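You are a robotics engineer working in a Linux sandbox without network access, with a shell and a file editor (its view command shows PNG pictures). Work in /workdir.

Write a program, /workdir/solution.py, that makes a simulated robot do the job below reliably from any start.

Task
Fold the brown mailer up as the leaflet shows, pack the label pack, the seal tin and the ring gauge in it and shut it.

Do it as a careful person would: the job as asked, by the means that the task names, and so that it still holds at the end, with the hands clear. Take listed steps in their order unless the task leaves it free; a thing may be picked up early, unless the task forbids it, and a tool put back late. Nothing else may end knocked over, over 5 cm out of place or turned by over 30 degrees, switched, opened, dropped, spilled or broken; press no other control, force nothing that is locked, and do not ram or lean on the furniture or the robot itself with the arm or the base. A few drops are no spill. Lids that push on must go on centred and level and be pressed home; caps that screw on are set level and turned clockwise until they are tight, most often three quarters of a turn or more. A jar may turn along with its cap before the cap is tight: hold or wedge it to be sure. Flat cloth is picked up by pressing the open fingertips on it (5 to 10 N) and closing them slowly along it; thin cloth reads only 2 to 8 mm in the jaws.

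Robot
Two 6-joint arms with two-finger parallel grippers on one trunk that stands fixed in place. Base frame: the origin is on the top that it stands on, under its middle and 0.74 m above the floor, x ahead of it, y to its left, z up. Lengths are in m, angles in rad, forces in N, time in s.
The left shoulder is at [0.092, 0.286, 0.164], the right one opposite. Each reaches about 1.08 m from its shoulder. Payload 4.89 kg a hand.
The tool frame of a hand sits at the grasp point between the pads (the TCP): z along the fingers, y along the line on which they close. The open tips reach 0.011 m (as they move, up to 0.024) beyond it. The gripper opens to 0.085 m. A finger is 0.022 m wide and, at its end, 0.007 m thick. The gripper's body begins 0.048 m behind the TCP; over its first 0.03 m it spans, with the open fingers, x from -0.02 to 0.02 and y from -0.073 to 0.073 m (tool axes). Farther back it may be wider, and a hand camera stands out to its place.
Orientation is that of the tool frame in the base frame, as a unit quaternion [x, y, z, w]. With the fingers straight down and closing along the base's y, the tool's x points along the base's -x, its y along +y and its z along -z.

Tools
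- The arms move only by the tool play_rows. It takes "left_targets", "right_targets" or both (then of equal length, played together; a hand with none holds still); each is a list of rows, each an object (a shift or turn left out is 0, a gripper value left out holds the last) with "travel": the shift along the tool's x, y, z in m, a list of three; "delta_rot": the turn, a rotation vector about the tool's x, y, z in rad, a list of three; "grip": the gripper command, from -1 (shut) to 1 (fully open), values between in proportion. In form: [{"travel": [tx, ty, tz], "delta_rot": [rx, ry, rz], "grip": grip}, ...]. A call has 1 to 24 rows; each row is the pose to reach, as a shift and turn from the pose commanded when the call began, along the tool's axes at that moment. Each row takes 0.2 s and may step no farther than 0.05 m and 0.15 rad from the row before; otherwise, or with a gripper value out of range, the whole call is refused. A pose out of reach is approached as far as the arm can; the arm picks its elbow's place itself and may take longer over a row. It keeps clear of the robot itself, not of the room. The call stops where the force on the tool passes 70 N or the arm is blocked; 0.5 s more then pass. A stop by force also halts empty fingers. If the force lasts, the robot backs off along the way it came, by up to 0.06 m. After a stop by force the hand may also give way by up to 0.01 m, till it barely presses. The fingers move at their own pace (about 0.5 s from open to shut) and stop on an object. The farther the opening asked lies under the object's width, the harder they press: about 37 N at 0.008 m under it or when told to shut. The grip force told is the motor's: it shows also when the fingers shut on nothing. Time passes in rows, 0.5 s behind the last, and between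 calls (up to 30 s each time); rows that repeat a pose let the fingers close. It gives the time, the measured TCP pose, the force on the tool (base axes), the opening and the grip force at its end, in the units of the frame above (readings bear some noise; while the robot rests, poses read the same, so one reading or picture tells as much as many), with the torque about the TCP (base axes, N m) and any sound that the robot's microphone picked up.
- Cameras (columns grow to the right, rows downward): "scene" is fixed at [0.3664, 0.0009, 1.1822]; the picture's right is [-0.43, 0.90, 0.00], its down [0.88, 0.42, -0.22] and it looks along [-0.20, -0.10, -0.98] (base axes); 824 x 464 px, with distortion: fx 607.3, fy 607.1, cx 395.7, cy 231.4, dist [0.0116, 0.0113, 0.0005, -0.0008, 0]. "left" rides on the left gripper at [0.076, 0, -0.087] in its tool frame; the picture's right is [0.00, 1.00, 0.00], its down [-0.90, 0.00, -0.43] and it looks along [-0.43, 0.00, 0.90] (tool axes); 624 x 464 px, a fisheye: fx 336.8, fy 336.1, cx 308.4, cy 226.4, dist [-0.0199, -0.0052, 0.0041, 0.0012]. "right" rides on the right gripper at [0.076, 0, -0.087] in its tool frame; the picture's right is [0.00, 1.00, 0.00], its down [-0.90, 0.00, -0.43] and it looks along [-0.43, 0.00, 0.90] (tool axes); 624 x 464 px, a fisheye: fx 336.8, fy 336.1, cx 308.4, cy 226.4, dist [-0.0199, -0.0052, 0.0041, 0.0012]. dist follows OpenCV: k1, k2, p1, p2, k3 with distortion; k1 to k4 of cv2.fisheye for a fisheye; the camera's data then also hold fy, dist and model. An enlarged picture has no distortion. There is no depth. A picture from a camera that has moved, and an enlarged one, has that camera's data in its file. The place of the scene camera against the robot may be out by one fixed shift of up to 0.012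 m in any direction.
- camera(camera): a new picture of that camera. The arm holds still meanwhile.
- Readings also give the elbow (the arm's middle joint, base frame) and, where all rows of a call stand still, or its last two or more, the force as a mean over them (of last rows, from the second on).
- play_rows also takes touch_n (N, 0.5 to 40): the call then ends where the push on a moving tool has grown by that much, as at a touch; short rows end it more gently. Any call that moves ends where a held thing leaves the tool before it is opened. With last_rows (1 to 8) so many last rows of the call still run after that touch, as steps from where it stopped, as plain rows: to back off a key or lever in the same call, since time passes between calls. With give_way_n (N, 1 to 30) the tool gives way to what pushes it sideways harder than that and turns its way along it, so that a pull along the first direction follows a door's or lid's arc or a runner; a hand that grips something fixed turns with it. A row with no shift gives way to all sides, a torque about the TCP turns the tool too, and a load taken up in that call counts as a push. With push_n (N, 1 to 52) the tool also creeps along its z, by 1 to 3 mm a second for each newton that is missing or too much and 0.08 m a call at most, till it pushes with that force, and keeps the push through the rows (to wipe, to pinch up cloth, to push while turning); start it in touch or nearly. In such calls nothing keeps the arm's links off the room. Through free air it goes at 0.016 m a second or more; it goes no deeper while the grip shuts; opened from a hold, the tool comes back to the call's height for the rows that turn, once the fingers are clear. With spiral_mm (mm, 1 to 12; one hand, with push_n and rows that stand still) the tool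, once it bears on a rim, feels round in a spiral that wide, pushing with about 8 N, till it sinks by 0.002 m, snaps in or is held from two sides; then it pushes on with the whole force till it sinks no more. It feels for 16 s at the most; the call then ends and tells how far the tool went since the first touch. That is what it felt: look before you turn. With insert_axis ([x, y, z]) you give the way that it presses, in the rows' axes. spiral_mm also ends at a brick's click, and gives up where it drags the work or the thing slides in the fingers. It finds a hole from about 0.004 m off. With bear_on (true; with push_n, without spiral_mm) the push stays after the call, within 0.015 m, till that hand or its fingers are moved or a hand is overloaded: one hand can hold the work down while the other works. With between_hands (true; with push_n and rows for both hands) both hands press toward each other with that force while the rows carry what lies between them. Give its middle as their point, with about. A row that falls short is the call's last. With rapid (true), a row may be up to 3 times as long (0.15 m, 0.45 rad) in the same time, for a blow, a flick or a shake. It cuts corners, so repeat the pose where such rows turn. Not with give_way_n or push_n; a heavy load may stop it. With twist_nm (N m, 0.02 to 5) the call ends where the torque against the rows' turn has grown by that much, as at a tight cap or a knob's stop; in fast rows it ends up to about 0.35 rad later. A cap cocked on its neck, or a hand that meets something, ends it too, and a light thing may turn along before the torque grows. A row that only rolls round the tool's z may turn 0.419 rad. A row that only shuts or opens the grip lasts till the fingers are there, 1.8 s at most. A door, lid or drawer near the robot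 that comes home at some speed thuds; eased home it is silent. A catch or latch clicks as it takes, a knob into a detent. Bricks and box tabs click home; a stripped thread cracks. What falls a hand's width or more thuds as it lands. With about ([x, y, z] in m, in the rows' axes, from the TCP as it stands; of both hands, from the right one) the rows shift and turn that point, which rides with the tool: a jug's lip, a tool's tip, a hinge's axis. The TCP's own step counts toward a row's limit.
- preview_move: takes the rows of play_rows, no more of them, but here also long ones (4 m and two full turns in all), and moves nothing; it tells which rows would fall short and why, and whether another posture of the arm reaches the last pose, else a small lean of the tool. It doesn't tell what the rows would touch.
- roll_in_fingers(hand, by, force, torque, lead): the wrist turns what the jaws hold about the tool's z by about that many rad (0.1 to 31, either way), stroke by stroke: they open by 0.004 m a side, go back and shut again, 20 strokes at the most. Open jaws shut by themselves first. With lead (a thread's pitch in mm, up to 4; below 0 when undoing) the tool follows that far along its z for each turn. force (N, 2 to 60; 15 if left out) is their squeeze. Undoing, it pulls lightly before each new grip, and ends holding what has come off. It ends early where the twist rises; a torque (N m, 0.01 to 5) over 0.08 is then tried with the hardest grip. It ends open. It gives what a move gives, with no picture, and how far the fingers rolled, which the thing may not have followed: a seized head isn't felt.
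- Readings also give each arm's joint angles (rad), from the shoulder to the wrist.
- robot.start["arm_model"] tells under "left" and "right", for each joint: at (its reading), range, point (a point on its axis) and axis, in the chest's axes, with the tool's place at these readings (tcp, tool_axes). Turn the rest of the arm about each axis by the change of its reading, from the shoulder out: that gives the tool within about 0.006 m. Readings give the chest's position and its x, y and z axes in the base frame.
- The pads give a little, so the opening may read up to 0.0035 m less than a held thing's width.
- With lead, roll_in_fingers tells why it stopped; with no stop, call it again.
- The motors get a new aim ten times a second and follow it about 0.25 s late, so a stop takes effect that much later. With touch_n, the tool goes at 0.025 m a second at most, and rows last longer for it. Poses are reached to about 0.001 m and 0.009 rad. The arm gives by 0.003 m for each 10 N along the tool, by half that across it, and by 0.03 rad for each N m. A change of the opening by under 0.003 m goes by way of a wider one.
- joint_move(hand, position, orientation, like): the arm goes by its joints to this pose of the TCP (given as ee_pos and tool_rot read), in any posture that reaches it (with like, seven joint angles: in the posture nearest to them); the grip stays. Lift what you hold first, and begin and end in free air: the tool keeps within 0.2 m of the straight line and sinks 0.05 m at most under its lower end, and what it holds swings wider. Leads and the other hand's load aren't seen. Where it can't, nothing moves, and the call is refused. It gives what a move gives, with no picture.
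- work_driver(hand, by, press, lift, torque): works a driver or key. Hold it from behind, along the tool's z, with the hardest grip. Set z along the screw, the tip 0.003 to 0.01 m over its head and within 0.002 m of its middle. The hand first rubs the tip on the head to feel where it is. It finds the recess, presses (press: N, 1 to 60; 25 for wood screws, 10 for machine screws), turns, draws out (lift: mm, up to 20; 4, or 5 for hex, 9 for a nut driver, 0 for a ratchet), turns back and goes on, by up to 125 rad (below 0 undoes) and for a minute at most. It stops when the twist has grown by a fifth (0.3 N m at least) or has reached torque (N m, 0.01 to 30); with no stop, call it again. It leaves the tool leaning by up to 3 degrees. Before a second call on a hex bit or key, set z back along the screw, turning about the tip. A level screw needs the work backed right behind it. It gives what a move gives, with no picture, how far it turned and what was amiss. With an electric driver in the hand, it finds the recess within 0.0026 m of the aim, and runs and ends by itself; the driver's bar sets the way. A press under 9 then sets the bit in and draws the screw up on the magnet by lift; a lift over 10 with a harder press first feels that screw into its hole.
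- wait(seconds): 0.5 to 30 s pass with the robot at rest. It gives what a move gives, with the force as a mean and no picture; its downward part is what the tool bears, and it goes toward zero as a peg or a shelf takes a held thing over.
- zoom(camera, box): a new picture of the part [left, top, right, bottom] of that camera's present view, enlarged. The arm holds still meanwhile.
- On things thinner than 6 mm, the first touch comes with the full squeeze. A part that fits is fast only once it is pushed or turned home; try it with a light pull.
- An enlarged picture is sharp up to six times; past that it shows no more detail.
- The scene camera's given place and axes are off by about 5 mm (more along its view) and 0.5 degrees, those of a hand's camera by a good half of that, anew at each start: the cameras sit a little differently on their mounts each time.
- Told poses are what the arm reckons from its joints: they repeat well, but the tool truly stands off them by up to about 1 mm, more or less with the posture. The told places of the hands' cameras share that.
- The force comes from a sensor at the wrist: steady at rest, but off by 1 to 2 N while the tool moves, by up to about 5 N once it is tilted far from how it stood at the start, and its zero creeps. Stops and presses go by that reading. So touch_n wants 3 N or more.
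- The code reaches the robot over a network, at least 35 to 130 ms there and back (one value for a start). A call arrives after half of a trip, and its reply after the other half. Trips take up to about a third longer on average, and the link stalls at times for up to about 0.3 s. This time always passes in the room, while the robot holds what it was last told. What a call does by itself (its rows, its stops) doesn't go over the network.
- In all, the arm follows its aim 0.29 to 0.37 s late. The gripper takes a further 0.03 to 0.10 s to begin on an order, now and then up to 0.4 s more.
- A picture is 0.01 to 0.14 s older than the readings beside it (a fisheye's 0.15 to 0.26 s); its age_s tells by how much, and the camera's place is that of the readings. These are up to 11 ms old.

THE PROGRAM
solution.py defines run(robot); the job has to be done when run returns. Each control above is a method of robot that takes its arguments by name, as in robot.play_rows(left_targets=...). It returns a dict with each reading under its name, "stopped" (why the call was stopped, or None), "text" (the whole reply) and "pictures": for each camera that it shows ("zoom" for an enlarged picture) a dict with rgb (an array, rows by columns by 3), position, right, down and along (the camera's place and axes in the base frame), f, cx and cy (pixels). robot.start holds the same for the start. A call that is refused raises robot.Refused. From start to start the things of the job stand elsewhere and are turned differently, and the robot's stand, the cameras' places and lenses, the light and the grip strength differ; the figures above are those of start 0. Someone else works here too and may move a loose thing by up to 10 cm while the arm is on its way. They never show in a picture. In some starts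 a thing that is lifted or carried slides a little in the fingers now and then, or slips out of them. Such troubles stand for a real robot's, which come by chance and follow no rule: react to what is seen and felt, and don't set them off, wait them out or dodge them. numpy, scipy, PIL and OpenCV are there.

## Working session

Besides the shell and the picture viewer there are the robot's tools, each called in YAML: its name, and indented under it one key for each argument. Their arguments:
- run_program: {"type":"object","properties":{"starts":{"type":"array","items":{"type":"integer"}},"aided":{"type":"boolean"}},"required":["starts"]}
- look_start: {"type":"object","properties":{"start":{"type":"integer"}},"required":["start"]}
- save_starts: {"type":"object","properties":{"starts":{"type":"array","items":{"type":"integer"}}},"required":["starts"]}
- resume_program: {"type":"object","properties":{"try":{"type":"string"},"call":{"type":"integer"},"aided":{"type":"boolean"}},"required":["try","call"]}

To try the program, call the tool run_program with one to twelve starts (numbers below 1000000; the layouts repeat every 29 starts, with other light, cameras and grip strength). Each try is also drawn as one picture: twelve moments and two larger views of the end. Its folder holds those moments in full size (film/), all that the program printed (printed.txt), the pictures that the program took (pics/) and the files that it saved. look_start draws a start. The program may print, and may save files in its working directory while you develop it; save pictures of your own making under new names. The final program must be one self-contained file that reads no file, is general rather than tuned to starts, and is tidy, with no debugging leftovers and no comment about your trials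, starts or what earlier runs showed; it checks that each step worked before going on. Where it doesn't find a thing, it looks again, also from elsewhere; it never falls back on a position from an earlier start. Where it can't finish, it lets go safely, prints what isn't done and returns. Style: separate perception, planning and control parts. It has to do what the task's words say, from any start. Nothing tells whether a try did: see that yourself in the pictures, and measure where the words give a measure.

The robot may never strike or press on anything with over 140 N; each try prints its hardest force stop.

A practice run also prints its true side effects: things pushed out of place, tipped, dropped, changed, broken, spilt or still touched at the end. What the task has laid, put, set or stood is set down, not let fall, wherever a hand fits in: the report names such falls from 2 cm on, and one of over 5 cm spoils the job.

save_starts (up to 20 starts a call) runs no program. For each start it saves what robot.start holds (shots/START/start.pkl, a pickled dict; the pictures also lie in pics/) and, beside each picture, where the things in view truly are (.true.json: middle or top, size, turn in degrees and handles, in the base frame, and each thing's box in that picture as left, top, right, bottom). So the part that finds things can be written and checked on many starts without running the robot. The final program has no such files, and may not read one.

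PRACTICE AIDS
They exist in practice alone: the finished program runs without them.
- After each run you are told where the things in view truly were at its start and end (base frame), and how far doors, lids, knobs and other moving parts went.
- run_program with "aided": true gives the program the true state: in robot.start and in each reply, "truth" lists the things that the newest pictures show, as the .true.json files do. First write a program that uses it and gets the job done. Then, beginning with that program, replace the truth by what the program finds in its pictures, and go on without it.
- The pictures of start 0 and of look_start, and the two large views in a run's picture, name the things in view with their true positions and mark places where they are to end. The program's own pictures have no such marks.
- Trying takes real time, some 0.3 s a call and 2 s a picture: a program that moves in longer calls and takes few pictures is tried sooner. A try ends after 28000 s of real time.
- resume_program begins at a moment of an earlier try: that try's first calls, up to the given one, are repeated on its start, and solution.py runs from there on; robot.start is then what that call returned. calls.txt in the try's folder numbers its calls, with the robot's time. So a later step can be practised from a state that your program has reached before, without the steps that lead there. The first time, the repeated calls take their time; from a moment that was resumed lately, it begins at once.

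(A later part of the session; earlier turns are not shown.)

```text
truly, at the end (base frame, m): brown mailer middle [0.342, 0.0, 0.002], turned 90.0 degrees; label pack middle [0.101, -0.305, 0.008], turned -175.0 degrees; brown mailer inside top [0.338, 0.0, 0.003], turned 90.0 degrees; seal tin middle [0.058, 0.256, 0.008], turned -137.0 degrees; ring gauge middle [0.295, 0.348, 0.008], turned -94.0 degrees; brown mailer left inner wall middle [0.342, -0.189, 0.049], turned to 0.9 degrees (shut 90.0, open 0.0); brown mailer left front ear middle [0.376, -0.09, 0.035], turned to 90.4 degrees (shut 90.0, open 0.0); brown mailer right front ear middle [0.375, 0.089, 0.035], turned to 92.2 degrees (shut 90.0, open 0.0); brown mailer left wall top middle [0.342, -0.157, 0.033], turned to 0.9 degrees (shut 90.0, open 0.0); brown mailer right lid wing middle [0.247, 0.106, 0.117], turned to -0.2 degrees (shut 90.0, open 0.0); brown mailer left lid wing middle [0.248, -0.108, 0.118], turned to 1.2 degrees (shut 90.0, open 0.0); brown mailer left outer wall middle [0.342, -0.124, 0.016], turned to 26.0 degrees (shut 90.0, open 0.0); brown mailer left back ear middle [0.299, -0.091, 0.04], turned to 89.7 degrees (shut 90.0, open 0.0); brown mailer right wall top middle [0.341, 0.163, 0.002], turned to -0.4 degrees (shut 90.0, open 0.0); brown mailer right back ear middle [0.299, 0.088, 0.04], turned to 92.4 degrees (shut 90.0, open 0.0); brown mailer right inner wall middle [0.341, 0.2, 0.002], turned to 0.4 degrees (shut 90.0, open 0.0)
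truly, parts that move: brown mailer left front ear turns from 90 (shut) to 0 (open) degrees: -0 at the start, -13.9 to 154.9 on the way, 90.4 at the end; brown mailer front wall turns from 90 (shut) to 0 (open) degrees: -0 at the start, -0 to 143.1 on the way, 85.7 at the end; brown mailer left outer wall turns from 90 (shut) to 0 (open) degrees: -0 at the start, -0 to 52.9 on the way, 26 at the end; brown mailer left wall top turns from 90 (shut) to 0 (open) degrees: 0 at the start, -0.8 to 0.9 on the way, 0.9 at the end; brown mailer left inner wall turns from 90 (shut) to 0 (open) degrees: 0 at the start, 0 to 0.9 on the way, 0.9 at the end; brown mailer right front ear turns from 90 (shut) to 0 (open) degrees: -0 at the start, -13.9 to 156.8 on the way, 92.2 at the end; brown mailer left back ear turns from 90 (shut) to 0 (open) degrees: 0 at the start, -11.5 to 153.7 on the way, 89.7 at the end; brown mailer right outer wall turns from 90 (shut) to 0 (open) degrees: -0 at the start, -0.6 to 0.3 on the way, 0.2 at the end
8
  see track [-0.   0.1] 0.0 0.90 low 29/26 bw 69/72 lid 3/0
locking the left outer wall: the right hand has no room at pose 11 of 18
  see track [-0.   0.1] 0.0 0.90 low 29/26 bw 69/72 lid 4/0
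locking the left outer wall: the right hand has no room at pose 11 of 18
  see track [-0.1  0.1] 0.0 0.90 low 29/26 bw 69/72 lid 4/0
177 430s after F [3,0,3] [-3,2,-1] 
Giving up: locking the left outer wall did not work. Not done: fold the mailer up; pack the label pack; pack the seal tin; pack the ring gauge; shut the mailer
                                                                                                                                                                                                                                                                                                                                                                                                                                                                                                                                                                                                                                                                                                                                                                                                                                                                                                                                                                                                                                                                                                                                                                                                                                                                                                                                                                                                                                                                                                                                                                                                                                                                                                                                                                                                                                                                                                                                                                            
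MB 212 cpu 50
BRIEF 3:stmx0 10:ltlowx4 last 10 locking the left outer wall

start 36: the program ran to its end; ended at 767 s after 310 calls; force stops 0; side effects: none; picture: runs/043_start36/film.png
truly, at the start (base frame, m): brown mailer middle [0.269, -0.115, 0.002], turned 72.0 degrees; label pack middle [0.314, -0.425, 0.008], turned 161.0 degrees; brown mailer inside top [0.265, -0.113, 0.003], turned 72.0 degrees; seal tin middle [0.257, 0.149, 0.008], turned 40.0 degrees; ring gauge middle [0.169, 0.278, 0.008], turned -165.0 degrees; brown mailer left front ear middle [0.317, -0.252, 0.002], turned to -0.0 degrees (shut 90.0, open 0.0); brown mailer right front ear middle [0.39, -0.033, 0.002], turned to -0.0 degrees (shut 90.0, open 0.0); brown mailer front wall middle [0.354, -0.143, 0.002], turned to 0.0 degrees (shut 90.0, open 0.0); brown mailer left inner wall middle [0.206, -0.304, 0.002], turned to 0.0 degrees (shut 90.0, open 0.0); brown mailer left wall top middle [0.217, -0.27, 0.002], turned to 0.0 degrees (shut 90.0, open 0.0); brown mailer right inner wall middle [0.332, 0.075, 0.002], turned to 0.0 degrees (shut 90.0, open 0.0); brown mailer left outer wall middle [0.229, -0.235, 0.002], turned to -0.0 degrees (shut 90.0, open 0.0); brown mailer right wall top middle [0.321, 0.041, 0.002], turned to 0.0 degrees (shut 90.0, open 0.0); brown mailer right outer wall middle [0.309, 0.006, 0.002], turned to -0.0 degrees (shut 90.0, open 0.0)
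truly, at the end (base frame, m): brown mailer middle [0.39, -0.039, 0.002], turned 90.0 degrees; label pack middle [0.314, -0.425, 0.008], turned 161.0 degrees; brown mailer inside top [0.386, -0.039, 0.003], turned 90.0 degrees; seal tin middle [0.257, 0.149, 0.008], turned 40.0 degrees; ring gauge middle [0.169, 0.278, 0.008], turned -165.0 degrees; brown mailer right lid wing middle [0.337, 0.067, 0.123], turned to 1.0 degrees (shut 90.0, open 0.0); brown mailer left lid wing middle [0.337, -0.146, 0.123], turned to 0.4 degrees (shut 90.0, open 0.0); brown mailer tuck flap middle [0.34, -0.04, 0.208], turned to 1.2 degrees (shut 90.0, open 0.0); brown mailer right wall top middle [0.39, 0.051, 0.069], turned to 80.1 degrees (shut 90.0, open 0.0); brown mailer left wall top middle [0.39, -0.13, 0.069], turned to 82.9 degrees (shut 90.0, open 0.0); brown mailer right outer wall middle [0.39, 0.054, 0.035], turned to 89.7 degrees (shut 90.0, open 0.0); brown mailer right inner wall middle [0.39, 0.047, 0.037], turned to 99.1 degrees (shut 90.0, open 0.0); brown mailer left outer wall middle [0.39, -0.133, 0.035], turned to 89.6 degrees (shut 90.0, open 0.0); brown mailer left inner wall middle [0.39, -0.126, 0.036], turned to 96.4 degrees (shut 90.0, open 0.0); brown mailer lid middle [0.336, -0.04, 0.123], turned to 1.2 degrees (shut 90.0, open 0.0); brown mailer front wall middle [0.447, -0.039, 0.035], turned to 89.1 degrees (shut 90.0, open 0.0)
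truly, parts that move: brown mailer left front ear turns from 90 (shut) to 0 (open) degrees: -0 at the start, -12 to 155.8 on the way, 89.5 at the end; brown mailer right front ear turns from 90 (shut) to 0 (open) degrees: -0 at the start, -12 to 157 on the way, 89.5 at the end; brown mailer front wall turns from 90 (shut) to 0 (open) degrees: 0 at the start, 0 to 142.2 on the way, 89.1 at the end; brown mailer left inner wall turns from 90 (shut) to 0 (open) degrees: 0 at the start, 0 to 110.5 on the way, 96.4 at the end; brown mailer left wall top turns from 90 (shut) to 0 (open) degrees: 0 at the start, -1 to 92.3 on the way, 82.9 at the end; brown mailer right inner wall turns from 90 (shut) to 0 (open) degrees: 0 at the start, 0 to 109.6 on the way, 99.1 at the end; brown mailer left outer wall turns from 90 (shut) to 0 (open) degrees: -0 at the start, -0.1 to 90.4 on the way, 89.6 at the end; brown mailer right wall top turns from 90 (shut) to 0 (open) degrees: 0 at the start, -0.9 to 91.8 on the way, 80.1 at the end
olled F [0,0,0] [1,0,0]  box [ 0 -6  2] 0 0
294 735s pinch 9.6 F [0,0,0] [0,0,0]  box [ 0 -6  2] 0 0
296 738s down F [0,0,0] [-2,6,21]  box [ 0 -6  2] 0 0
297 740s down F [0,0,0] [-2,9,29]  box [ 0 -6  2] 0 0
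298 741s down F [0,0,0] [-3,10,35]  box [ 0 -6  2] 0 0
  see track [-0.3 -0.6] 0.3 0.93 low 90/90 bw 88/91 lid 6/1
310 767s after F [1,1,-2] [2,0,0] lid=1
Giving up: locking the left outer wall did not work. Not done: fold the mailer up; pack the label pack; pack the seal tin; pack the ring gauge; shut the mailer
                                                                                                                                                                                                                                                                                                                                                                                                                                                                                                                                                                                                                                                                                                                                                                                                                                                                                                                                                                                                                                                                                                                                                                                                                                                                                                                                                                                                                                                                                                                                                                                                                                                                                                                                                                                                                                                                                                                                                                            
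MB 212 cpu 58
BRIEF 3:stmx0 12:ltlowx4 last 12 locking the left outer wall

start 37: the program ran to its end; ended at 1186 s after 490 calls; force stops 0; side effects: none; picture: runs/043_start37/film.png
truly, at the start (base frame, m): brown mailer middle [0.172, 0.02, 0.002], turned 122.0 degrees; label pack middle [0.164, -0.237, 0.008], turned 44.0 degrees; brown mailer inside top [0.168, 0.018, 0.003], turned 122.0 degrees; seal tin middle [0.233, 0.259, 0.008], turned -43.0 degrees; ring gauge middle [0.275, 0.44, 0.008], turned -120.0 degrees; brown mailer left front ear middle [0.307, -0.031, 0.002], turned to -0.0 degrees (shut 90.0, open 0.0); brown mailer left inner wall middle [0.277, -0.15, 0.002], turned to 0.0 degrees (shut 90.0, open 0.0); brown mailer left wall top middle [0.258, -0.12, 0.002], turned to 0.0 degrees (shut 90.0, open 0.0); brown mailer front wall middle [0.248, 0.067, 0.002], turned to 0.0 degrees (shut 90.0, open 0.0); brown mailer left outer wall middle [0.238, -0.088, 0.002], turned to -0.0 degrees (shut 90.0, open 0.0)
truly, at the end (base frame, m): brown mailer left wall top middle [0.356, -0.097, 0.069], turned to 80.5 degrees (shut 90.0, open 0.0); brown mailer right wall top middle [0.366, 0.083, 0.069], turned to 79.8 degrees (shut 90.0, open 0.0); brown mailer left front ear middle [0.389, -0.099, 0.035], turned to 89.5 degrees (shut 90.0, open 0.0); brown mailer left lid wing middle [0.352, -0.088, 0.042], turned to 91.4 degrees (shut 90.0, open 0.0); brown mailer left outer wall middle [0.356, -0.101, 0.035], turned to 89.6 degrees (shut 90.0, open 0.0); brown mailer left inner wall middle [0.356, -0.093, 0.037], turned to 98.8 degrees (shut 90.0, open 0.0); brown mailer right lid wing middle [0.361, 0.075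, 0.042], turned to 89.1 degrees (shut 90.0, open 0.0); brown mailer right outer wall middle [0.366, 0.086, 0.035], turned to 89.6 degrees (shut 90.0, open 0.0); brown mailer right inner wall middle [0.366, 0.079, 0.037], turned to 99.5 degrees (shut 90.0, open 0.0); brown mailer lid middle [0.357, -0.007, 0.067], turned to 93.7 degrees (shut 90.0, open 0.0); brown mailer front wall middle [0.419, -0.01, 0.035], turned to 87.5 degrees (shut 90.0, open 0.0); brown mailer tuck flap middle [0.413, -0.01, 0.035], turned to 85.6 degrees (shut 90.0, open 0.0); brown mailer back wall middle [0.303, -0.004, 0.035], turned to 88.1 degrees (shut 90.0, open 0.0)
truly, parts that move: brown mailer left front ear turns from 90 (shut) to 0 (open) degrees: -0 at the start, -12.3 to 153.4 on the way, 89.5 at the end; brown mailer left inner wall turns from 90 (shut) to 0 (open) degrees: 0 at the start, 0 to 101.2 on the way, 98.8 at the end; brown mailer left wall top turns from 90 (shut) to 0 (open) degrees: 0 at the start, -0.9 to 93.4 on the way, 80.5 at the end; brown mailer front wall turns from 90 (shut) to 0 (open) degrees: 0 at the start, 0 to 142.3 on the way, 87.5 at the end; brown mailer left outer wall turns from 90 (shut) to 0 (open) degrees: -0 at the start, -0 to 90.4 on the way, 89.6 at the end; brown mailer right front ear turns from 90 (shut) to 0 (open) degrees: -0 at the start, -12.3 to 159.4 on the way, 89.5 at the end; brown mailer right outer wall turns from 90 (shut) to 0 (open) degrees: -0 at the start, -5 to 90.4 on the way, 89.6 at the end; brown mailer back wall turns from 90 (shut) to 0 (open) degrees: -0 at the start, -0 to 141.7 on the way, 88.1 at the end
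3,24] [-1,0,6] lid=85 tf=53 rlw=89
  see track [-0.7 -1.2] -0.6 0.94 lid 56/55 tf 58/61
476 1144s astride F [0,0,0] [-2,5,24] bw=89 lid=54 tf=81
477 1147s 36 F [1,-1,1] [-3,5,24] tf=87
478 1149s swung F [-2,-4,1] [-2,5,24] lid=59 tf=120 box [1 0 2] 1 0
479 1151s entered F [1,-2,0] [-2,4,24] lid=68 tf=108 box [1 0 2] 1 0
480 1154s home F [0,-1,2] [-2,4,24] lid=94 tf=86 box [1 0 2] 1 0
  see track [-0.7 -1.2] -0.2 0.96 lid 85/94 tf 89/86
490 1186s after F [0,0,-2] [-3,-1,-2] 
The mailer is folded, packed and shut.
                                                                                                                                                                                                                                                                                                                                                                                                                                                                                                                                                                                                                                                                                                                                                                                                                                                                                                                                                                                                                                                                                                                                                                                                                                                                                                                                                                                                                                                                                                                                                                                                                                                                                                                                                                                                                                                                                                                                                          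                  
MB 213 cpu 76
BRIEF 4:stmx0 13:ltrowx4 14:stmx0 21:ftlx2 last 21 folding the lid

start 38: the program ran to its end; ended at 1268 s after 516 calls; force stops 0; side effects: none; picture: runs/043_start38/film.png
truly, at the start (base frame, m): brown mailer middle [0.288, -0.131, 0.002], turned 99.0 degrees; label pack middle [0.243, -0.578, 0.008], turned -124.0 degrees; brown mailer inside top [0.284, -0.131, 0.003], turned 99.0 degrees; seal tin middle [0.103, 0.082, 0.008], turned 6.0 degrees; ring gauge middle [0.196, 0.18, 0.008], turned 178.0 degrees; brown mailer right front ear middle [0.358, -0.003, 0.002], turned to -0.0 degrees (shut 90.0, open 0.0); brown mailer front wall middle [0.376, -0.117, 0.002], turned to 0.0 degrees (shut 90.0, open 0.0); brown mailer right outer wall middle [0.268, -0.005, 0.002], turned to -0.0 degrees (shut 90.0, open 0.0); brown mailer right wall top middle [0.263, 0.031, 0.002], turned to 0.0 degrees (shut 90.0, open 0.0); brown mailer right inner wall middle [0.257, 0.067, 0.002], turned to 0.0 degrees (shut 90.0, open 0.0); brown mailer left front ear middle [0.393, -0.231, 0.002], turned to -0.0 degrees (shut 90.0, open 0.0); brown mailer left inner wall middle [0.319, -0.328, 0.002], turned to 0.0 degrees (shut 90.0, open 0.0); brown mailer right back ear middle [0.183, -0.03, 0.002], turned to 0.0 degrees (shut 90.0, open 0.0); brown mailer back wall middle [0.199, -0.144, 0.002], turned to -0.0 degrees (shut 90.0, open 0.0); brown mailer left wall top middle [0.313, -0.292, 0.002], turned to 0.0 degrees (shut 90.0, open 0.0); brown mailer left outer wall middle [0.307, -0.256, 0.002], turned to -0.0 degrees (shut 90.0, open 0.0)
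truly, at the end (base frame, m): brown mailer right wall top middle [0.352, 0.088, 0.069], turned to 81.1 degrees (shut 90.0, open 0.0); brown mailer left wall top middle [0.345, -0.092, 0.069], turned to 80.4 degrees (shut 90.0, open 0.0); brown mailer right lid wing middle [0.35, 0.08, 0.041], turned to 91.6 degrees (shut 90.0, open 0.0); brown mailer left lid wing middle [0.344, -0.082, 0.042], turned to 93.0 degrees (shut 90.0, open 0.0); brown mailer right outer wall middle [0.352, 0.092, 0.035], turned to 89.7 degrees (shut 90.0, open 0.0); brown mailer left outer wall middle [0.345, -0.095, 0.035], turned to 89.7 degrees (shut 90.0, open 0.0); brown mailer right inner wall middle [0.351, 0.085, 0.037], turned to 98.2 degrees (shut 90.0, open 0.0); brown mailer left inner wall middle [0.345, -0.088, 0.037], turned to 98.9 degrees (shut 90.0, open 0.0); brown mailer lid middle [0.348, -0.002, 0.066], turned to 91.2 degrees (shut 90.0, open 0.0); brown mailer front wall middle [0.405, -0.004, 0.035], turned to 88.8 degrees (shut 90.0, open 0.0); brown mailer tuck flap middle [0.402, -0.004, 0.034], turned to 88.4 degrees (shut 90.0, open 0.0); brown mailer back wall middle [0.292, 0.0, 0.035], turned to 91.1 degrees (shut 90.0, open 0.0)
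truly, parts that move: brown mailer right front ear turns from 90 (shut) to 0 (open) degrees: -0 at the start, -13.2 to 155.3 on the way, 89.7 at the end; brown mailer front wall turns from 90 (shut) to 0 (open) degrees: 0 at the start, 0 to 142.7 on the way, 88.8 at the end; brown mailer right outer wall turns from 90 (shut) to 0 (open) degrees: -0 at the start, -0.7 to 90.4 on the way, 89.7 at the end; brown mailer right wall top turns from 90 (shut) to 0 (open) degrees: 0 at the start, -1 to 92.9 on the way, 81.1 at the end; brown mailer right inner wall turns from 90 (shut) to 0 (open) degrees: 0 at the start, 0 to 110.4 on the way, 98.2 at the end; brown mailer left front ear turns from 90 (shut) to 0 (open) degrees: -0 at the start, -13.2 to 155.9 on the way, 89.5 at the end; brown mailer left inner wall turns from 90 (shut) to 0 (open) degrees: 0 at the start, -1 to 110.2 on the way, 98.9 at the end; brown mailer right back ear turns from 90 (shut) to 0 (open) degrees: 0 at the start, -12.9 to 157.7 on the way, 89.8 at the end
88 box [-1 -2  2] 0 0
  see track [1.1 0.5] -0.5 0.95 lid 81/91 tf 91/88
folding the lid: the left hand has no room at pose 2 of 16
  see track [1.1 0.5] -0.5 0.95 lid 81/91 tf 91/88
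folding the lid: the right hand has no room at pose 2 of 16
  see track [1.1 0.5] -0.6 0.95 lid 81/91 tf 91/88
folding the lid: the left hand has no room at pose 2 of 16
  see track [1.1 0.5] -0.5 0.96 lid 81/91 tf 91/88
516 1268s after F [2,1,-1] [0,0,2] 
Giving up: folding the lid did not work. Not done: shut the mailer
                                                                                                                                                                                                                                                                                                                                                                                                                                                                                                                                                                                                                                                                                                                                                                                                                                                                                                                                                                                                                                                                                                                                                                                                                                                                                                                                                                                                                                                                                                                                                                                                                                                                                                                                                                                                                                                                                                                                                                            
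MB 206 cpu 79
BRIEF 4:stmx0 11:ltlowx4 13:ltrowx2 14:stmx0 21:ftlx4 last 21 folding the lid

start 39: the program ran to its end; ended at 328 s after 149 calls; force stops 0; side effects: sample mailer on the floor; picture: runs/043_start39/film.png
truly, at the start (base frame, m): brown mailer middle [0.171, -0.048, 0.002], turned 113.0 degrees; label pack middle [0.216, -0.361, 0.008], turned 118.0 degrees; brown mailer inside top [0.168, -0.049, 0.003], turned 113.0 degrees; seal tin middle [0.217, 0.239, 0.008], turned -147.0 degrees; ring gauge middle [0.293, 0.354, 0.008], turned -163.0 degrees; brown mailer left front ear middle [0.298, -0.119, 0.002], turned to -0.0 degrees (shut 90.0, open 0.0)
truly, at the end (base frame, m): brown mailer middle [0.367, 0.142, -0.683], turned -104.0 degrees; label pack middle [0.216, -0.361, 0.008], turned 118.0 degrees; seal tin middle [0.232, 0.289, 0.008], turned -131.0 degrees; ring gauge middle [0.293, 0.354, 0.008], turned -163.0 degrees
truly, parts that move: brown mailer left front ear turns from 90 (shut) to 0 (open) degrees: -0 at the start, -0 to 0.3 on the way, 0.3 at the end; brown mailer left inner wall turns from 90 (shut) to 0 (open) degrees: 0 at the start, 0 to 1.1 on the way, 0.3 at the end; brown mailer left wall top turns from 90 (shut) to 0 (open) degrees: 0 at the start, -1 to 1.7 on the way, 1.7 at the end; brown mailer left outer wall turns from 90 (shut) to 0 (open) degrees: -0 at the start, -0 to 1.1 on the way, 0.7 at the end; brown mailer front wall turns from 90 (shut) to 0 (open) degrees: 0 at the start, 0 to 63.9 on the way, 59.2 at the end; brown mailer right front ear turns from 90 (shut) to 0 (open) degrees: -0 at the start, -0 to -0 on the way, -0 at the end; brown mailer right outer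 wall turns from 90 (shut) to 0 (open) degrees: -0 at the start, -4.4 to 0.3 on the way, -3.2 at the end; brown mailer back wall turns from 90 (shut) to 0 (open) degrees: -0 at the start, -0 to 140.8 on the way, 72.4 at the end
  see track [31.7 -2.8] -2.9 0.24 rbe 92/68 bw 72/72
  # 136 play_rows heard: thud
  # 137 play_rows heard: thud
  see track [134.6  35.5] -161.9 0.06 fw 63/59 bw 72/72 lid 3/-1 tf -0/-0 lfe -1/0 lbe 93/95 llw 0/13 low 2/1 rfe 2/-0 rbe 92/68 rlw -1/23 row 1/-3 cpu 17
149 328s after F [3,2,3] [-1,3,6] fw=59 bw=72 lid=-1 llw=13 rbe=68 rlw=23 box [ 139   -8 -683] -198 75
Giving up: the mailer is not seen lying on the table as it should. Not done: fold the mailer up; pack the label pack; pack the seal tin; pack the ring gauge; shut the mailer
                                                                                                                                                                                                                                                                                                                                                                                                                                                                                                                                                                                                                                                                                                                                                                                                                                                                                                                                                                                                                                                                                                                                                                                                                                                                                                                                                                                                                                                                                                                                                                                                                                                                                           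                                                                                                                                                                                                                                                                                 
MB 209 cpu 50
BRIEF last 5 folding the right back ear

start 40: the program ran to its end; ended at 582 s after 240 calls; force stops 0; side effects: none; picture: runs/043_start40/film.png
truly, at the start (base frame, m): brown mailer middle [0.299, 0.096, 0.002], turned 100.0 degrees; label pack middle [0.091, -0.224, 0.008], turned -112.0 degrees; brown mailer inside top [0.295, 0.095, 0.003], turned 100.0 degrees; seal tin middle [0.331, 0.399, 0.008], turned -46.0 degrees; ring gauge middle [0.165, 0.331, 0.008], turned 40.0 degrees; brown mailer front wall middle [0.387, 0.112, 0.002], turned to 0.0 degrees (shut 90.0, open 0.0); brown mailer left front ear middle [0.407, -0.001, 0.002], turned to -0.0 degrees (shut 90.0, open 0.0); brown mailer right front ear middle [0.366, 0.225, 0.002], turned to -0.0 degrees (shut 90.0, open 0.0); brown mailer left outer wall middle [0.322, -0.029, 0.002], turned to -0.0 degrees (shut 90.0, open 0.0); brown mailer left wall top middle [0.329, -0.065, 0.002], turned to 0.0 degrees (shut 90.0, open 0.0); brown mailer left inner wall middle [0.335, -0.101, 0.002], turned to 0.0 degrees (shut 90.0, open 0.0); brown mailer right outer wall middle [0.276, 0.221, 0.002], turned to -0.0 degrees (shut 90.0, open 0.0); brown mailer back wall middle [0.211, 0.08, 0.002], turned to -0.0 degrees (shut 90.0, open 0.0); brown mailer right wall top middle [0.27, 0.257, 0.002], turned to 0.0 degrees (shut 90.0, open 0.0); brown mailer left back ear middle [0.233, -0.033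, 0.002], turned to 0.0 degrees (shut 90.0, open 0.0); brown mailer right inner wall middle [0.263, 0.293, 0.002], turned to 0.0 degrees (shut 90.0, open 0.0)
truly, at the end (base frame, m): brown mailer middle [0.363, 0.003, 0.002], turned 90.0 degrees; label pack middle [0.091, -0.224, 0.008], turned -112.0 degrees; brown mailer inside top [0.359, 0.003, 0.003], turned 90.0 degrees; seal tin middle [0.331, 0.399, 0.008], turned -46.0 degrees; ring gauge middle [0.258, 0.471, 0.008], turned 71.0 degrees; brown mailer left lid wing middle [0.295, -0.104, 0.123], turned to 0.3 degrees (shut 90.0, open 0.0); brown mailer right lid wing middle [0.293, 0.109, 0.123], turned to 0.6 degrees (shut 90.0, open 0.0); brown mailer left inner wall middle [0.365, -0.188, 0.045], turned to -0.9 degrees (shut 90.0, open 0.0); brown mailer tuck flap middle [0.287, 0.002, 0.207], turned to 0.9 degrees (shut 90.0, open 0.0); brown mailer right front ear middle [0.398, 0.092, 0.036], turned to 91.8 degrees (shut 90.0, open 0.0); brown mailer left wall top middle [0.365, -0.154, 0.031], turned to -1.0 degrees (shut 90.0, open 0.0); brown mailer left front ear middle [0.399, -0.087, 0.036], turned to 89.0 degrees (shut 90.0, open 0.0); brown mailer left outer wall middle [0.364, -0.121, 0.016], turned to 24.8 degrees (shut 90.0, open 0.0); brown mailer right back ear middle [0.327, 0.092, 0.036], turned to 92.4 degrees (shut 90.0, open 0.0); brown mailer left back ear middle [0.329, -0.088, 0.036], turned to 88.9 degrees (shut 90.0, open 0.0); brown mailer lid middle [0.294, 0.002, 0.123], turned to 1.3 degrees (shut 90.0, open 0.0)
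truly, parts that move: brown mailer front wall turns from 90 (shut) to 0 (open) degrees: 0 at the start, 0 to 141.8 on the way, 83.9 at the end; brown mailer left front ear turns from 90 (shut) to 0 (open) degrees: -0 at the start, -11.2 to 155.2 on the way, 89 at the end; brown mailer right front ear turns from 90 (shut) to 0 (open) degrees: -0 at the start, -11.2 to 157.1 on the way, 91.8 at the end; brown mailer left outer wall turns from 90 (shut) to 0 (open) degrees: -0 at the start, -0 to 53.2 on the way, 24.8 at the end; brown mailer left wall top turns from 90 (shut) to 0 (open) degrees: 0 at the start, -1.1 to 0.9 on the way, -1 at the end; brown mailer left inner wall turns from 90 (shut) to 0 (open) degrees: 0 at the start, -0.9 to 0.9 on the way, -0.9 at the end; brown mailer right outer wall turns from 90 (shut) to 0 (open) degrees: -0 at the start, -0 to 0.4 on the way, 0.1 at the end; brown mailer back wall turns from 90 (shut) to 0 (open) degrees: -0 at the start, -0 to 141.7 on the way, 83.4 at the end
ee track [-0.9 -1.2] 0.1 0.95 low 26/25 bw 82/83 lid 3/1
locking the left outer wall: the right hand has no room at pose 11 of 18
  see track [-0.9 -1.3] 0.1 0.95 low 27/25 bw 82/83 lid 3/1
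locking the left outer wall: the right hand has no room at pose 11 of 18
  see track [-0.9 -1.3] 0.1 0.95 low 28/25 bw 82/83 lid 3/1
240 582s after F [1,-1,0] [1,-1,0] bw=83
Giving up: locking the left outer wall did not work. Not done: fold the mailer up; pack the label pack; pack the seal tin; pack the ring gauge; shut the mailer
                                                                                                                                                                                                                                                                                                                                                                                                                                                                                                                                                                                                                                                                                                                                                                                                                                                                                                                                                                                                                                                                                                                                                                                                                                                                                                                                                                                                                                                                                                                                                                                                                                                                                                                                                                                                                                                                                                                                                                            
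MB 212 cpu 52
BRIEF 4:stmx0 11:ltlowx4 last 11 locking the left outer wall

start 45: the program ran to its end; ended at 691 s after 286 calls; force stops 0; side effects: none; picture: runs/043_start45/film.png
truly, at the start (base frame, m): brown mailer middle [0.331, -0.148, 0.002], turned 81.0 degrees; label pack middle [0.18, -0.611, 0.008], turned -157.0 degrees; brown mailer inside top [0.327, -0.147, 0.003], turned 81.0 degrees; seal tin middle [0.328, 0.189, 0.008], turned 92.0 degrees; ring gauge middle [0.15, 0.08, 0.008], turned 18.0 degrees; brown mailer right front ear middle [0.436, -0.047, 0.002], turned to -0.0 degrees (shut 90.0, open 0.0); brown mailer front wall middle [0.42, -0.161, 0.002], turned to 0.0 degrees (shut 90.0, open 0.0); brown mailer right wall top middle [0.356, 0.014, 0.002], turned to 0.0 degrees (shut 90.0, open 0.0); brown mailer right inner wall middle [0.361, 0.05, 0.002], turned to 0.0 degrees (shut 90.0, open 0.0); brown mailer right outer wall middle [0.35, -0.022, 0.002], turned to -0.0 degrees (shut 90.0, open 0.0); brown mailer right back ear middle [0.261, -0.021, 0.002], turned to 0.0 degrees (shut 90.0, open 0.0)
truly, at the end (base frame, m): brown mailer middle [0.411, 0.017, 0.002], turned 91.0 degrees; label pack middle [0.18, -0.611, 0.008], turned -157.0 degrees; brown mailer inside top [0.407, 0.017, 0.003], turned 91.0 degrees; seal tin middle [0.321, 0.3, 0.008], turned 107.0 degrees; ring gauge middle [0.041, 0.131, 0.008], turned 3.0 degrees; brown mailer left inner wall middle [0.413, -0.109, 0.078], turned to 22.6 degrees (shut 90.0, open 0.0); brown mailer left lid wing middle [0.337, -0.091, 0.122], turned to -4.3 degrees (shut 90.0, open 0.0); brown mailer right lid wing middle [0.336, 0.123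, 0.122], turned to 0.5 degrees (shut 90.0, open 0.0); brown mailer left wall top middle [0.413, -0.127, 0.047], turned to 60.4 degrees (shut 90.0, open 0.0); brown mailer left front ear middle [0.448, -0.077, 0.036], turned to 78.2 degrees (shut 90.0, open 0.0); brown mailer right front ear middle [0.444, 0.107, 0.036], turned to 91.3 degrees (shut 90.0, open 0.0); brown mailer tuck flap middle [0.327, 0.016, 0.206], turned to 1.4 degrees (shut 90.0, open 0.0); brown mailer left outer wall middle [0.413, -0.102, 0.023], turned to 39.0 degrees (shut 90.0, open 0.0); brown mailer left back ear middle [0.376, -0.073, 0.037], turned to 90.7 degrees (shut 90.0, open 0.0); brown mailer lid middle [0.337, 0.016, 0.122], turned to 1.3 degrees (shut 90.0, open 0.0); brown mailer right back ear middle [0.373, 0.107, 0.037], turned to 89.4 degrees (shut 90.0, open 0.0)
truly, parts that move: brown mailer right front ear turns from 90 (shut) to 0 (open) degrees: -0 at the start, -12.4 to 156.7 on the way, 91.3 at the end; brown mailer front wall turns from 90 (shut) to 0 (open) degrees: 0 at the start, 0 to 142.4 on the way, 84.1 at the end; brown mailer right wall top turns from 90 (shut) to 0 (open) degrees: 0 at the start, -1 to 0 on the way, 0 at the end; brown mailer right inner wall turns from 90 (shut) to 0 (open) degrees: 0 at the start, 0 to 1.1 on the way, 0.5 at the end; brown mailer right outer wall turns from 90 (shut) to 0 (open) degrees: -0 at the start, -0.1 to 0.7 on the way, 0.1 at the end; brown mailer right back ear turns from 90 (shut) to 0 (open) degrees: 0 at the start, -11.1 to 152.3 on the way, 89.4 at the end; brown mailer left inner wall turns from 90 (shut) to 0 (open) degrees: 0 at the start, -0.8 to 109.3 on the way, 22.6 at the end; brown mailer left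 wall top turns from 90 (shut) to 0 (open) degrees: 0 at the start, -1 to 91.7 on the way, 60.4 at the end
 -10   4] 1 1
locking the left outer wall: the side wall sticks
  see track [1.8 0.5] -0.3 0.78 low 40/39 bw 81/81 lid 3/1 cpu 4
locking the left outer wall: the right hand has no room at pose 11 of 18
  see track [ 1.8 -0.6] -0.6 0.85 low 40/39 bw 80/81 lid 4/1
286 691s after F [1,1,0] [-1,0,-2] bw=81 lid=1 lfe=78 lbe=91 low=39 lwt=60 liw=23 box [-2  1  2] 0 0
Giving up: locking the left outer wall did not work. Not done: fold the mailer up; pack the label pack; pack the seal tin; pack the ring gauge; shut the mailer
                                                                                                                                                                                                                                                                                                                                                                                                                                                                                                                                                                                                                                                                                                                                                                                                                                                                                                                                                                                                                                                                                                                                                                                                                                                                                                                                                                                                                                                                                                                                                                                                                                                                                                                                                                                                                                         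                                                                                                                                   
MB 212 cpu 59
BRIEF 5:stmx0 12:ltlowx4 last 12 locking the left outer wall

start 53: the program ran to its end; ended at 415 s after 182 calls; force stops 0; side effects: none; picture: runs/043_start53/film.png
truly, at the start (base frame, m): brown mailer middle [0.171, 0.26, 0.002], turned 85.0 degrees; label pack middle [0.111, -0.127, 0.008], turned -70.0 degrees; brown mailer inside top [0.167, 0.261, 0.003], turned 85.0 degrees; seal tin middle [0.157, 0.612, 0.008], turned -169.0 degrees; ring gauge middle [0.299, 0.478, 0.008], turned -73.0 degrees; brown mailer right front ear middle [0.269, 0.368, 0.002], turned to -0.0 degrees (shut 90.0, open 0.0); brown mailer right inner wall middle [0.187, 0.46, 0.002], turned to 0.0 degrees (shut 90.0, open 0.0); brown mailer right wall top middle [0.184, 0.424, 0.002], turned to 0.0 degrees (shut 90.0, open 0.0); brown mailer right outer wall middle [0.181, 0.387, 0.002], turned to -0.0 degrees (shut 90.0, open 0.0); brown mailer left front ear middle [0.251, 0.139, 0.002], turned to -0.0 degrees (shut 90.0, open 0.0); brown mailer front wall middle [0.261, 0.253, 0.002], turned to 0.0 degrees (shut 90.0, open 0.0); brown mailer right back ear middle [0.092, 0.382, 0.002], turned to 0.0 degrees (shut 90.0, open 0.0); brown mailer left inner wall middle [0.156, 0.061, 0.002], turned to 0.0 degrees (shut 90.0, open 0.0); brown mailer left wall top middle [0.158, 0.097, 0.002], turned to 0.0 degrees (shut 90.0, open 0.0); brown mailer left outer wall middle [0.161, 0.134, 0.002], turned to -0.0 degrees (shut 90.0, open 0.0)
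truly, at the end (base frame, m): brown mailer middle [0.553, -0.195, -0.643], turned 96.0 degrees; label pack middle [0.011, -0.18, 0.008], turned -60.0 degrees; brown mailer inside top [0.557, -0.194, -0.642], turned 96.0 degrees; seal tin middle [0.157, 0.612, 0.008], turned -169.0 degrees; ring gauge middle [0.29, 0.56, 0.008], turned -58.0 degrees
truly, parts that move: brown mailer right front ear turns from 90 (shut) to 0 (open) degrees: -0 at the start, -0 to -0 on the way, -0 at the end; brown mailer right inner wall turns from 90 (shut) to 0 (open) degrees: 0 at the start, 0 to 0.9 on the way, 0 at the end; brown mailer right wall top turns from 90 (shut) to 0 (open) degrees: 0 at the start, -0.8 to 0 on the way, -0 at the end; brown mailer right outer wall turns from 90 (shut) to 0 (open) degrees: -0 at the start, -0 to 0.6 on the way, 0.1 at the end; brown mailer left front ear turns from 90 (shut) to 0 (open) degrees: -0 at the start, -0 to -0 on the way, 0 at the end; brown mailer front wall turns from 90 (shut) to 0 (open) degrees: 0 at the start, 0 to 64.2 on the way, 63 at the end; brown mailer right back ear turns from 90 (shut) to 0 (open) degrees: 0 at the start, -9 to 172 on the way, 102.3 at the end; brown mailer left inner wall turns from 90 (shut) to 0 (open) degrees: 0 at the start, 0 to 1.4 on the way, 1.4 at the end
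3] [-3,-6,23] bw=37 lid=0 rbe=172 box [ -5 -12 -11] -3 23
  see track [-5.9 -2.1] 0.0 0.53 rbe 101/102 bw 77/57
  # 169 play_rows heard: thud
  see track [204.9 150.1] -4.0 0.03 fw 50/63 bw 77/57 lid 2/0 tf -4/-0 lfe -1/0 lbe 95/97 llw 4/1 low 2/-0 rfe 2/-0 rbe 101/102 rlw -2/-1 row 4/0 cpu 19
182 415s after F [0,0,0] [-3,-1,4] bw=57 rbe=102 box [-194 -164 -643] 4 147
Giving up: the mailer is not seen lying on the table as it should. Not done: fold the mailer up; pack the label pack; pack the seal tin; pack the ring gauge; shut the mailer
                                                                                                                                                                                                                                                                                                                                                                                                                                                                                                                                                                                                                                                                                                                                                                                                                                                                                                                                                                                                                                                                                                                                                                                                                                                                                                                                                                                                                                                                                                                                                                                                                                                                                                                                                                                                                                                                                                                               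                                             
MB 212 cpu 53
BRIEF last 6 folding the right back ear
```

```bash
cd /workdir; for s in 30 36; do echo "#### $s"; awk '/^== .*folding the left outer|^== .*folding the right outer/{p=1} /^== .*packing/{p=0} p' runs/043_start$s/printed.txt | cut -c1-190 | grep -v '^ *$'; done
```

```text
#### 30
== 9 folding the left outer wall 154
160 421s tipped F [-2,4,-4] [-1,0,0] fw=89 low=53 box [-42   0  81] 0 56
  see track [ 0.3 -1. ] 0.1 0.88 low 28/26 fw 80/85 bw 75/74
169 438s after F [1,-4,1] [-4,-1,1] fw=85 bw=74 low=26
== 10 locking the left outer wall 169
174 453s upright F [-1,1,-1] [-4,-1,1] bw=88 lid=0 box [ 1 -3  2] 0 0
177 465s rolling F [0,0,-1] [-1,-1,2] low=90 lwt=92 liw=11 box [ 2 -5  2] 0 0
178 468s rolled F [0,1,2] [-1,-2,-3] lfe=90 lwt=70 liw=110 box [ 0 -5  4] 0 1
179 474s pinch 9.4 F [0,1,1] [0,-2,-3]  box [ 0 -5  4] 0 1
181 478s down F [-1,1,-2] [-2,4,20]  box [ 0 -5  2] 0 0
182 479s down F [-1,1,-2] [-1,4,28]  box [ 0 -5  2] 0 0
183 481s down F [-1,1,-2] [-2,6,37] lwt=72 liw=108 box [ 0 -5  2] 0 0
  see track [ 0.1 -0.9] -0.6 0.87 low 91/90 bw 89/88 lid -1/0
197 509s pinch 9.7 F [1,-3,0] [-1,-1,1] lwt=75 liw=105
199 512s down F [0,-2,1] [-3,4,19] 
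200 514s down F [0,-2,1] [-4,7,31] 
200 514s down F [0,-2,1] [-4,7,31] 
  see track [ 0.7 -1. ] -0.4 0.85 low 90/90 bw 90/88 lid -2/0
212 536s upright F [-1,1,0] [-4,-1,1] liw=104 box [-2 -3  2] 0 0
215 550s rolling F [-1,1,0] [-1,-1,1]  box [-2 -3  2] 0 0
216 553s rolled F [-1,1,-1] [0,0,0] lwt=80 liw=100 box [-1 -3  2] 0 0
217 555s pinch 9.4 F [-1,1,-1] [0,-1,1]  box [ 0 -3  2] 0 0
219 558s down F [-1,0,-1] [-3,4,20]  box [ 0 -3  2] 0 0
220 560s down F [-1,0,-1] [-3,6,26]  box [ 0 -4  2] 0 0
  # 221 play_rows heard: click, click
221 561s down F [-1,0,-1] [-3,6,37]  box [ 0 -4  2] 0 0
  see track [ 0.1 -0.6] -0.0 0.86 low 90/90 bw 90/89 lid -2/0
233 587s after F [1,-2,0] [-4,0,1] 
== 11 folding the right outer wall 233
239 609s tipped F [0,1,-1] [2,0,2] fw=89 row=53 rwt=2 box [41  0 82] 0 56
  see track [-0.2 -0. ] -0.1 0.85 row 27/26 fw 87/89 bw 91/89
249 628s after F [1,-3,1] [-4,-1,1] row=26
== 12 locking the right outer wall 249
253 639s upright F [2,-3,0] [0,0,1] tf=-2 box [-1 -2  2] 0 0
256 652s rolling F [0,-1,2] [-1,0,0] bw=86 tf=0 rbe=90 rlw=84 row=90 rwt=93 riw=10 box [-3 -9  2] -1 0
257 655s rolled F [-4,0,1] [2,0,0] bw=84 lid=5 tf=-2 rfe=90 rlw=56 rwt=70 riw=107 box [ 1 -8  2] 0 0
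258 656s pinch 9.4 F [-2,-1,0] [1,1,0] riw=110 box [-1 -8  2] 0 0
260 660s down F [1,5,22] [1,1,0]  box [ 0 -8  2] 0 0
261 661s down F [0,4,28] [1,1,0] rwt=71 box [-1 -8  2] 0 0
262 663s down F [0,6,35] [2,0,0] rwt=79 riw=102 box [-1 -8  2] 0 0
  see track [0.1 0. ] -0.1 0.86 row 91/90 bw 84/84 lid 2/1
276 690s pinch 9.7 F [0,-1,7] [-4,-1,1] rlw=66 box [0 1 4] 1 3
278 693s down F [1,-2,19] [-4,-1,1]  box [0 1 3] 0 2
280 696s down F [2,-3,28] [-4,-1,1] 
  # 281 play_rows heard: click, click
281 698s down F [1,-2,35] [-4,-1,1] 
  see track [0.3 0.1] 0.2 0.85 row 91/90 bw 83/83 lid 1/0
288 708s after F [2,-3,0] [-4,-1,0] lid=0 riw=100
== 13 sliding the mailer 288
288 708s after F [2,-3,0] [-4,-1,0] 
#### 36
== 9 folding the right outer wall 153
159 408s tipped F [-1,0,0] [0,1,1] fw=89 row=53 box [41  0 82] 0 56
  see track [-0.4  0.2] 0.2 0.92 row 29/26 fw 83/85 bw 75/75
168 425s after F [2,1,-2] [2,0,0] fw=85 row=26
== 10 locking the right outer wall 168
173 440s upright F [2,1,-2] [0,0,0] bw=90 box [ 0 -4  2] 0 0
176 452s rolling F [1,0,0] [0,0,0] row=90 rwt=92 riw=11 box [-1 -5  2] 0 0
177 456s rolled F [1,-1,-3] [-1,1,1] rfe=90 rwt=71 riw=109 box [ 0 -5  3] 0 1
178 457s pinch 9.1 F [1,-1,-2] [0,0,0]  box [ 0 -4  2] 0 1
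180 460s down F [2,5,20] [0,0,0]  box [ 0 -4  2] 0 0
181 461s down F [4,7,29] [0,0,-1] rwt=72 riw=108 box [ 0 -4  2] 0 0
  # 182 play_rows heard: click, click
182 463s down F [4,8,33] [0,0,0] rwt=80 riw=100 box [ 0 -4  2] 0 0
  see track [ 0.2 -0.4] -0.5 0.91 row 91/90 bw 89/90 lid 3/-0
193 483s after F [2,0,-2] [2,0,0] 
== 11 folding the left outer wall 193
199 503s tipped F [-4,-1,1] [0,0,0] fw=89 box [-42   0  83] 0 56
  see track [-0.3 -0.2] -0.0 0.89 low 27/26 fw 87/89 bw 89/90
208 519s after F [2,1,-2] [2,0,0] low=26
== 12 locking the left outer wall 208
213 532s upright F [0,0,0] [2,0,0] lid=2 box [ 0 -2  2] 0 0
216 545s rolling F [1,0,1] [1,1,1] low=90 lwt=92 liw=10 box [ 1 -4  2] 0 0
217 548s rolled F [0,0,1] [0,0,-3] lfe=90 lwt=70 liw=110 box [ 0 -3  3] 0 1
218 549s pinch 9.1 F [1,0,1] [0,0,-3]  box [ 0 -3  3] 0 1
220 553s down F [0,0,-1] [-1,5,19] lwt=79 liw=101 box [ 0 -3  2] 0 0
  # 221 play_rows heard: click, click
221 555s down F [0,0,-1] [-1,6,24]  box [ 0 -3  2] 0 0
  see track [-0.1  0.6] -0.0 0.94 low 90/90 bw 89/91 lid 5/1
237 588s upright F [0,0,0] [2,0,0] liw=99 box [ 0 -6  2] 0 0
240 602s rolling F [0,0,0] [1,1,0]  box [ 0 -6  2] 0 0
241 605s rolled F [-1,0,-1] [1,0,0] lwt=81 box [ 0 -7  2] 0 0
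242 606s pinch 9.6 F [-1,0,-1] [1,0,0]  box [ 1 -7  2] 0 0
244 610s down F [-1,0,-1] [1,4,20]  box [ 1 -7  2] 0 0
245 611s down F [-1,0,-1] [0,7,29]  box [ 1 -7  2] 0 0
246 613s down F [-1,0,-1] [0,8,35]  box [ 1 -7  2] 0 0
  see track [0.5 0.1] 0.2 0.93 low 90/90 bw 88/91 lid 5/1
263 652s upright F [0,0,-1] [2,1,0] lid=5 box [ 1 -2  2] 0 0
266 667s rolling F [-1,1,0] [1,1,0]  box [ 1 -3  2] 0 0
267 670s rolled F [-1,1,0] [1,1,0] liw=97 box [ 1 -4  2] 0 0
268 671s pinch 9.6 F [-1,1,0] [1,0,0]  box [ 1 -4  2] 0 0
270 674s down F [-1,1,0] [-1,6,21]  box [ 1 -4  2] 0 0
271 676s down F [-1,0,0] [-2,9,30]  box [ 1 -4  2] 0 0
272 677s down F [-1,0,0] [-2,10,36] lwt=83 box [ 1 -4  2] 0 0
  see track [-0.2 -0.2] 0.1 0.93 low 90/90 bw 88/91 lid 6/1
289 716s upright F [0,0,0] [2,0,0]  box [ 0 -4  2] 0 0
292 730s rolling F [-1,0,0] [1,0,0]  box [-1 -5  2] 0 0
293 734s rolled F [0,0,0] [1,0,0]  box [ 0 -6  2] 0 0
294 735s pinch 9.6 F [0,0,0] [0,0,0]  box [ 0 -6  2] 0 0
296 738s down F [0,0,0] [-2,6,21]  box [ 0 -6  2] 0 0
297 740s down F [0,0,0] [-2,9,29]  box [ 0 -6  2] 0 0
298 741s down F [0,0,0] [-3,10,35]  box [ 0 -6  2] 0 0
  see track [-0.3 -0.6] 0.3 0.93 low 90/90 bw 88/91 lid 6/1
310 767s after F [1,1,-2] [2,0,0] lid=1
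Giving up: locking the left outer wall did not work. Not done: fold the mailer up; pack the label pack; pack the seal tin; pack the ring gauge; shut the mailer
MB 212 cpu 58
BRIEF 3:stmx0 12:ltlowx4 last 12 locking the left outer wall
```

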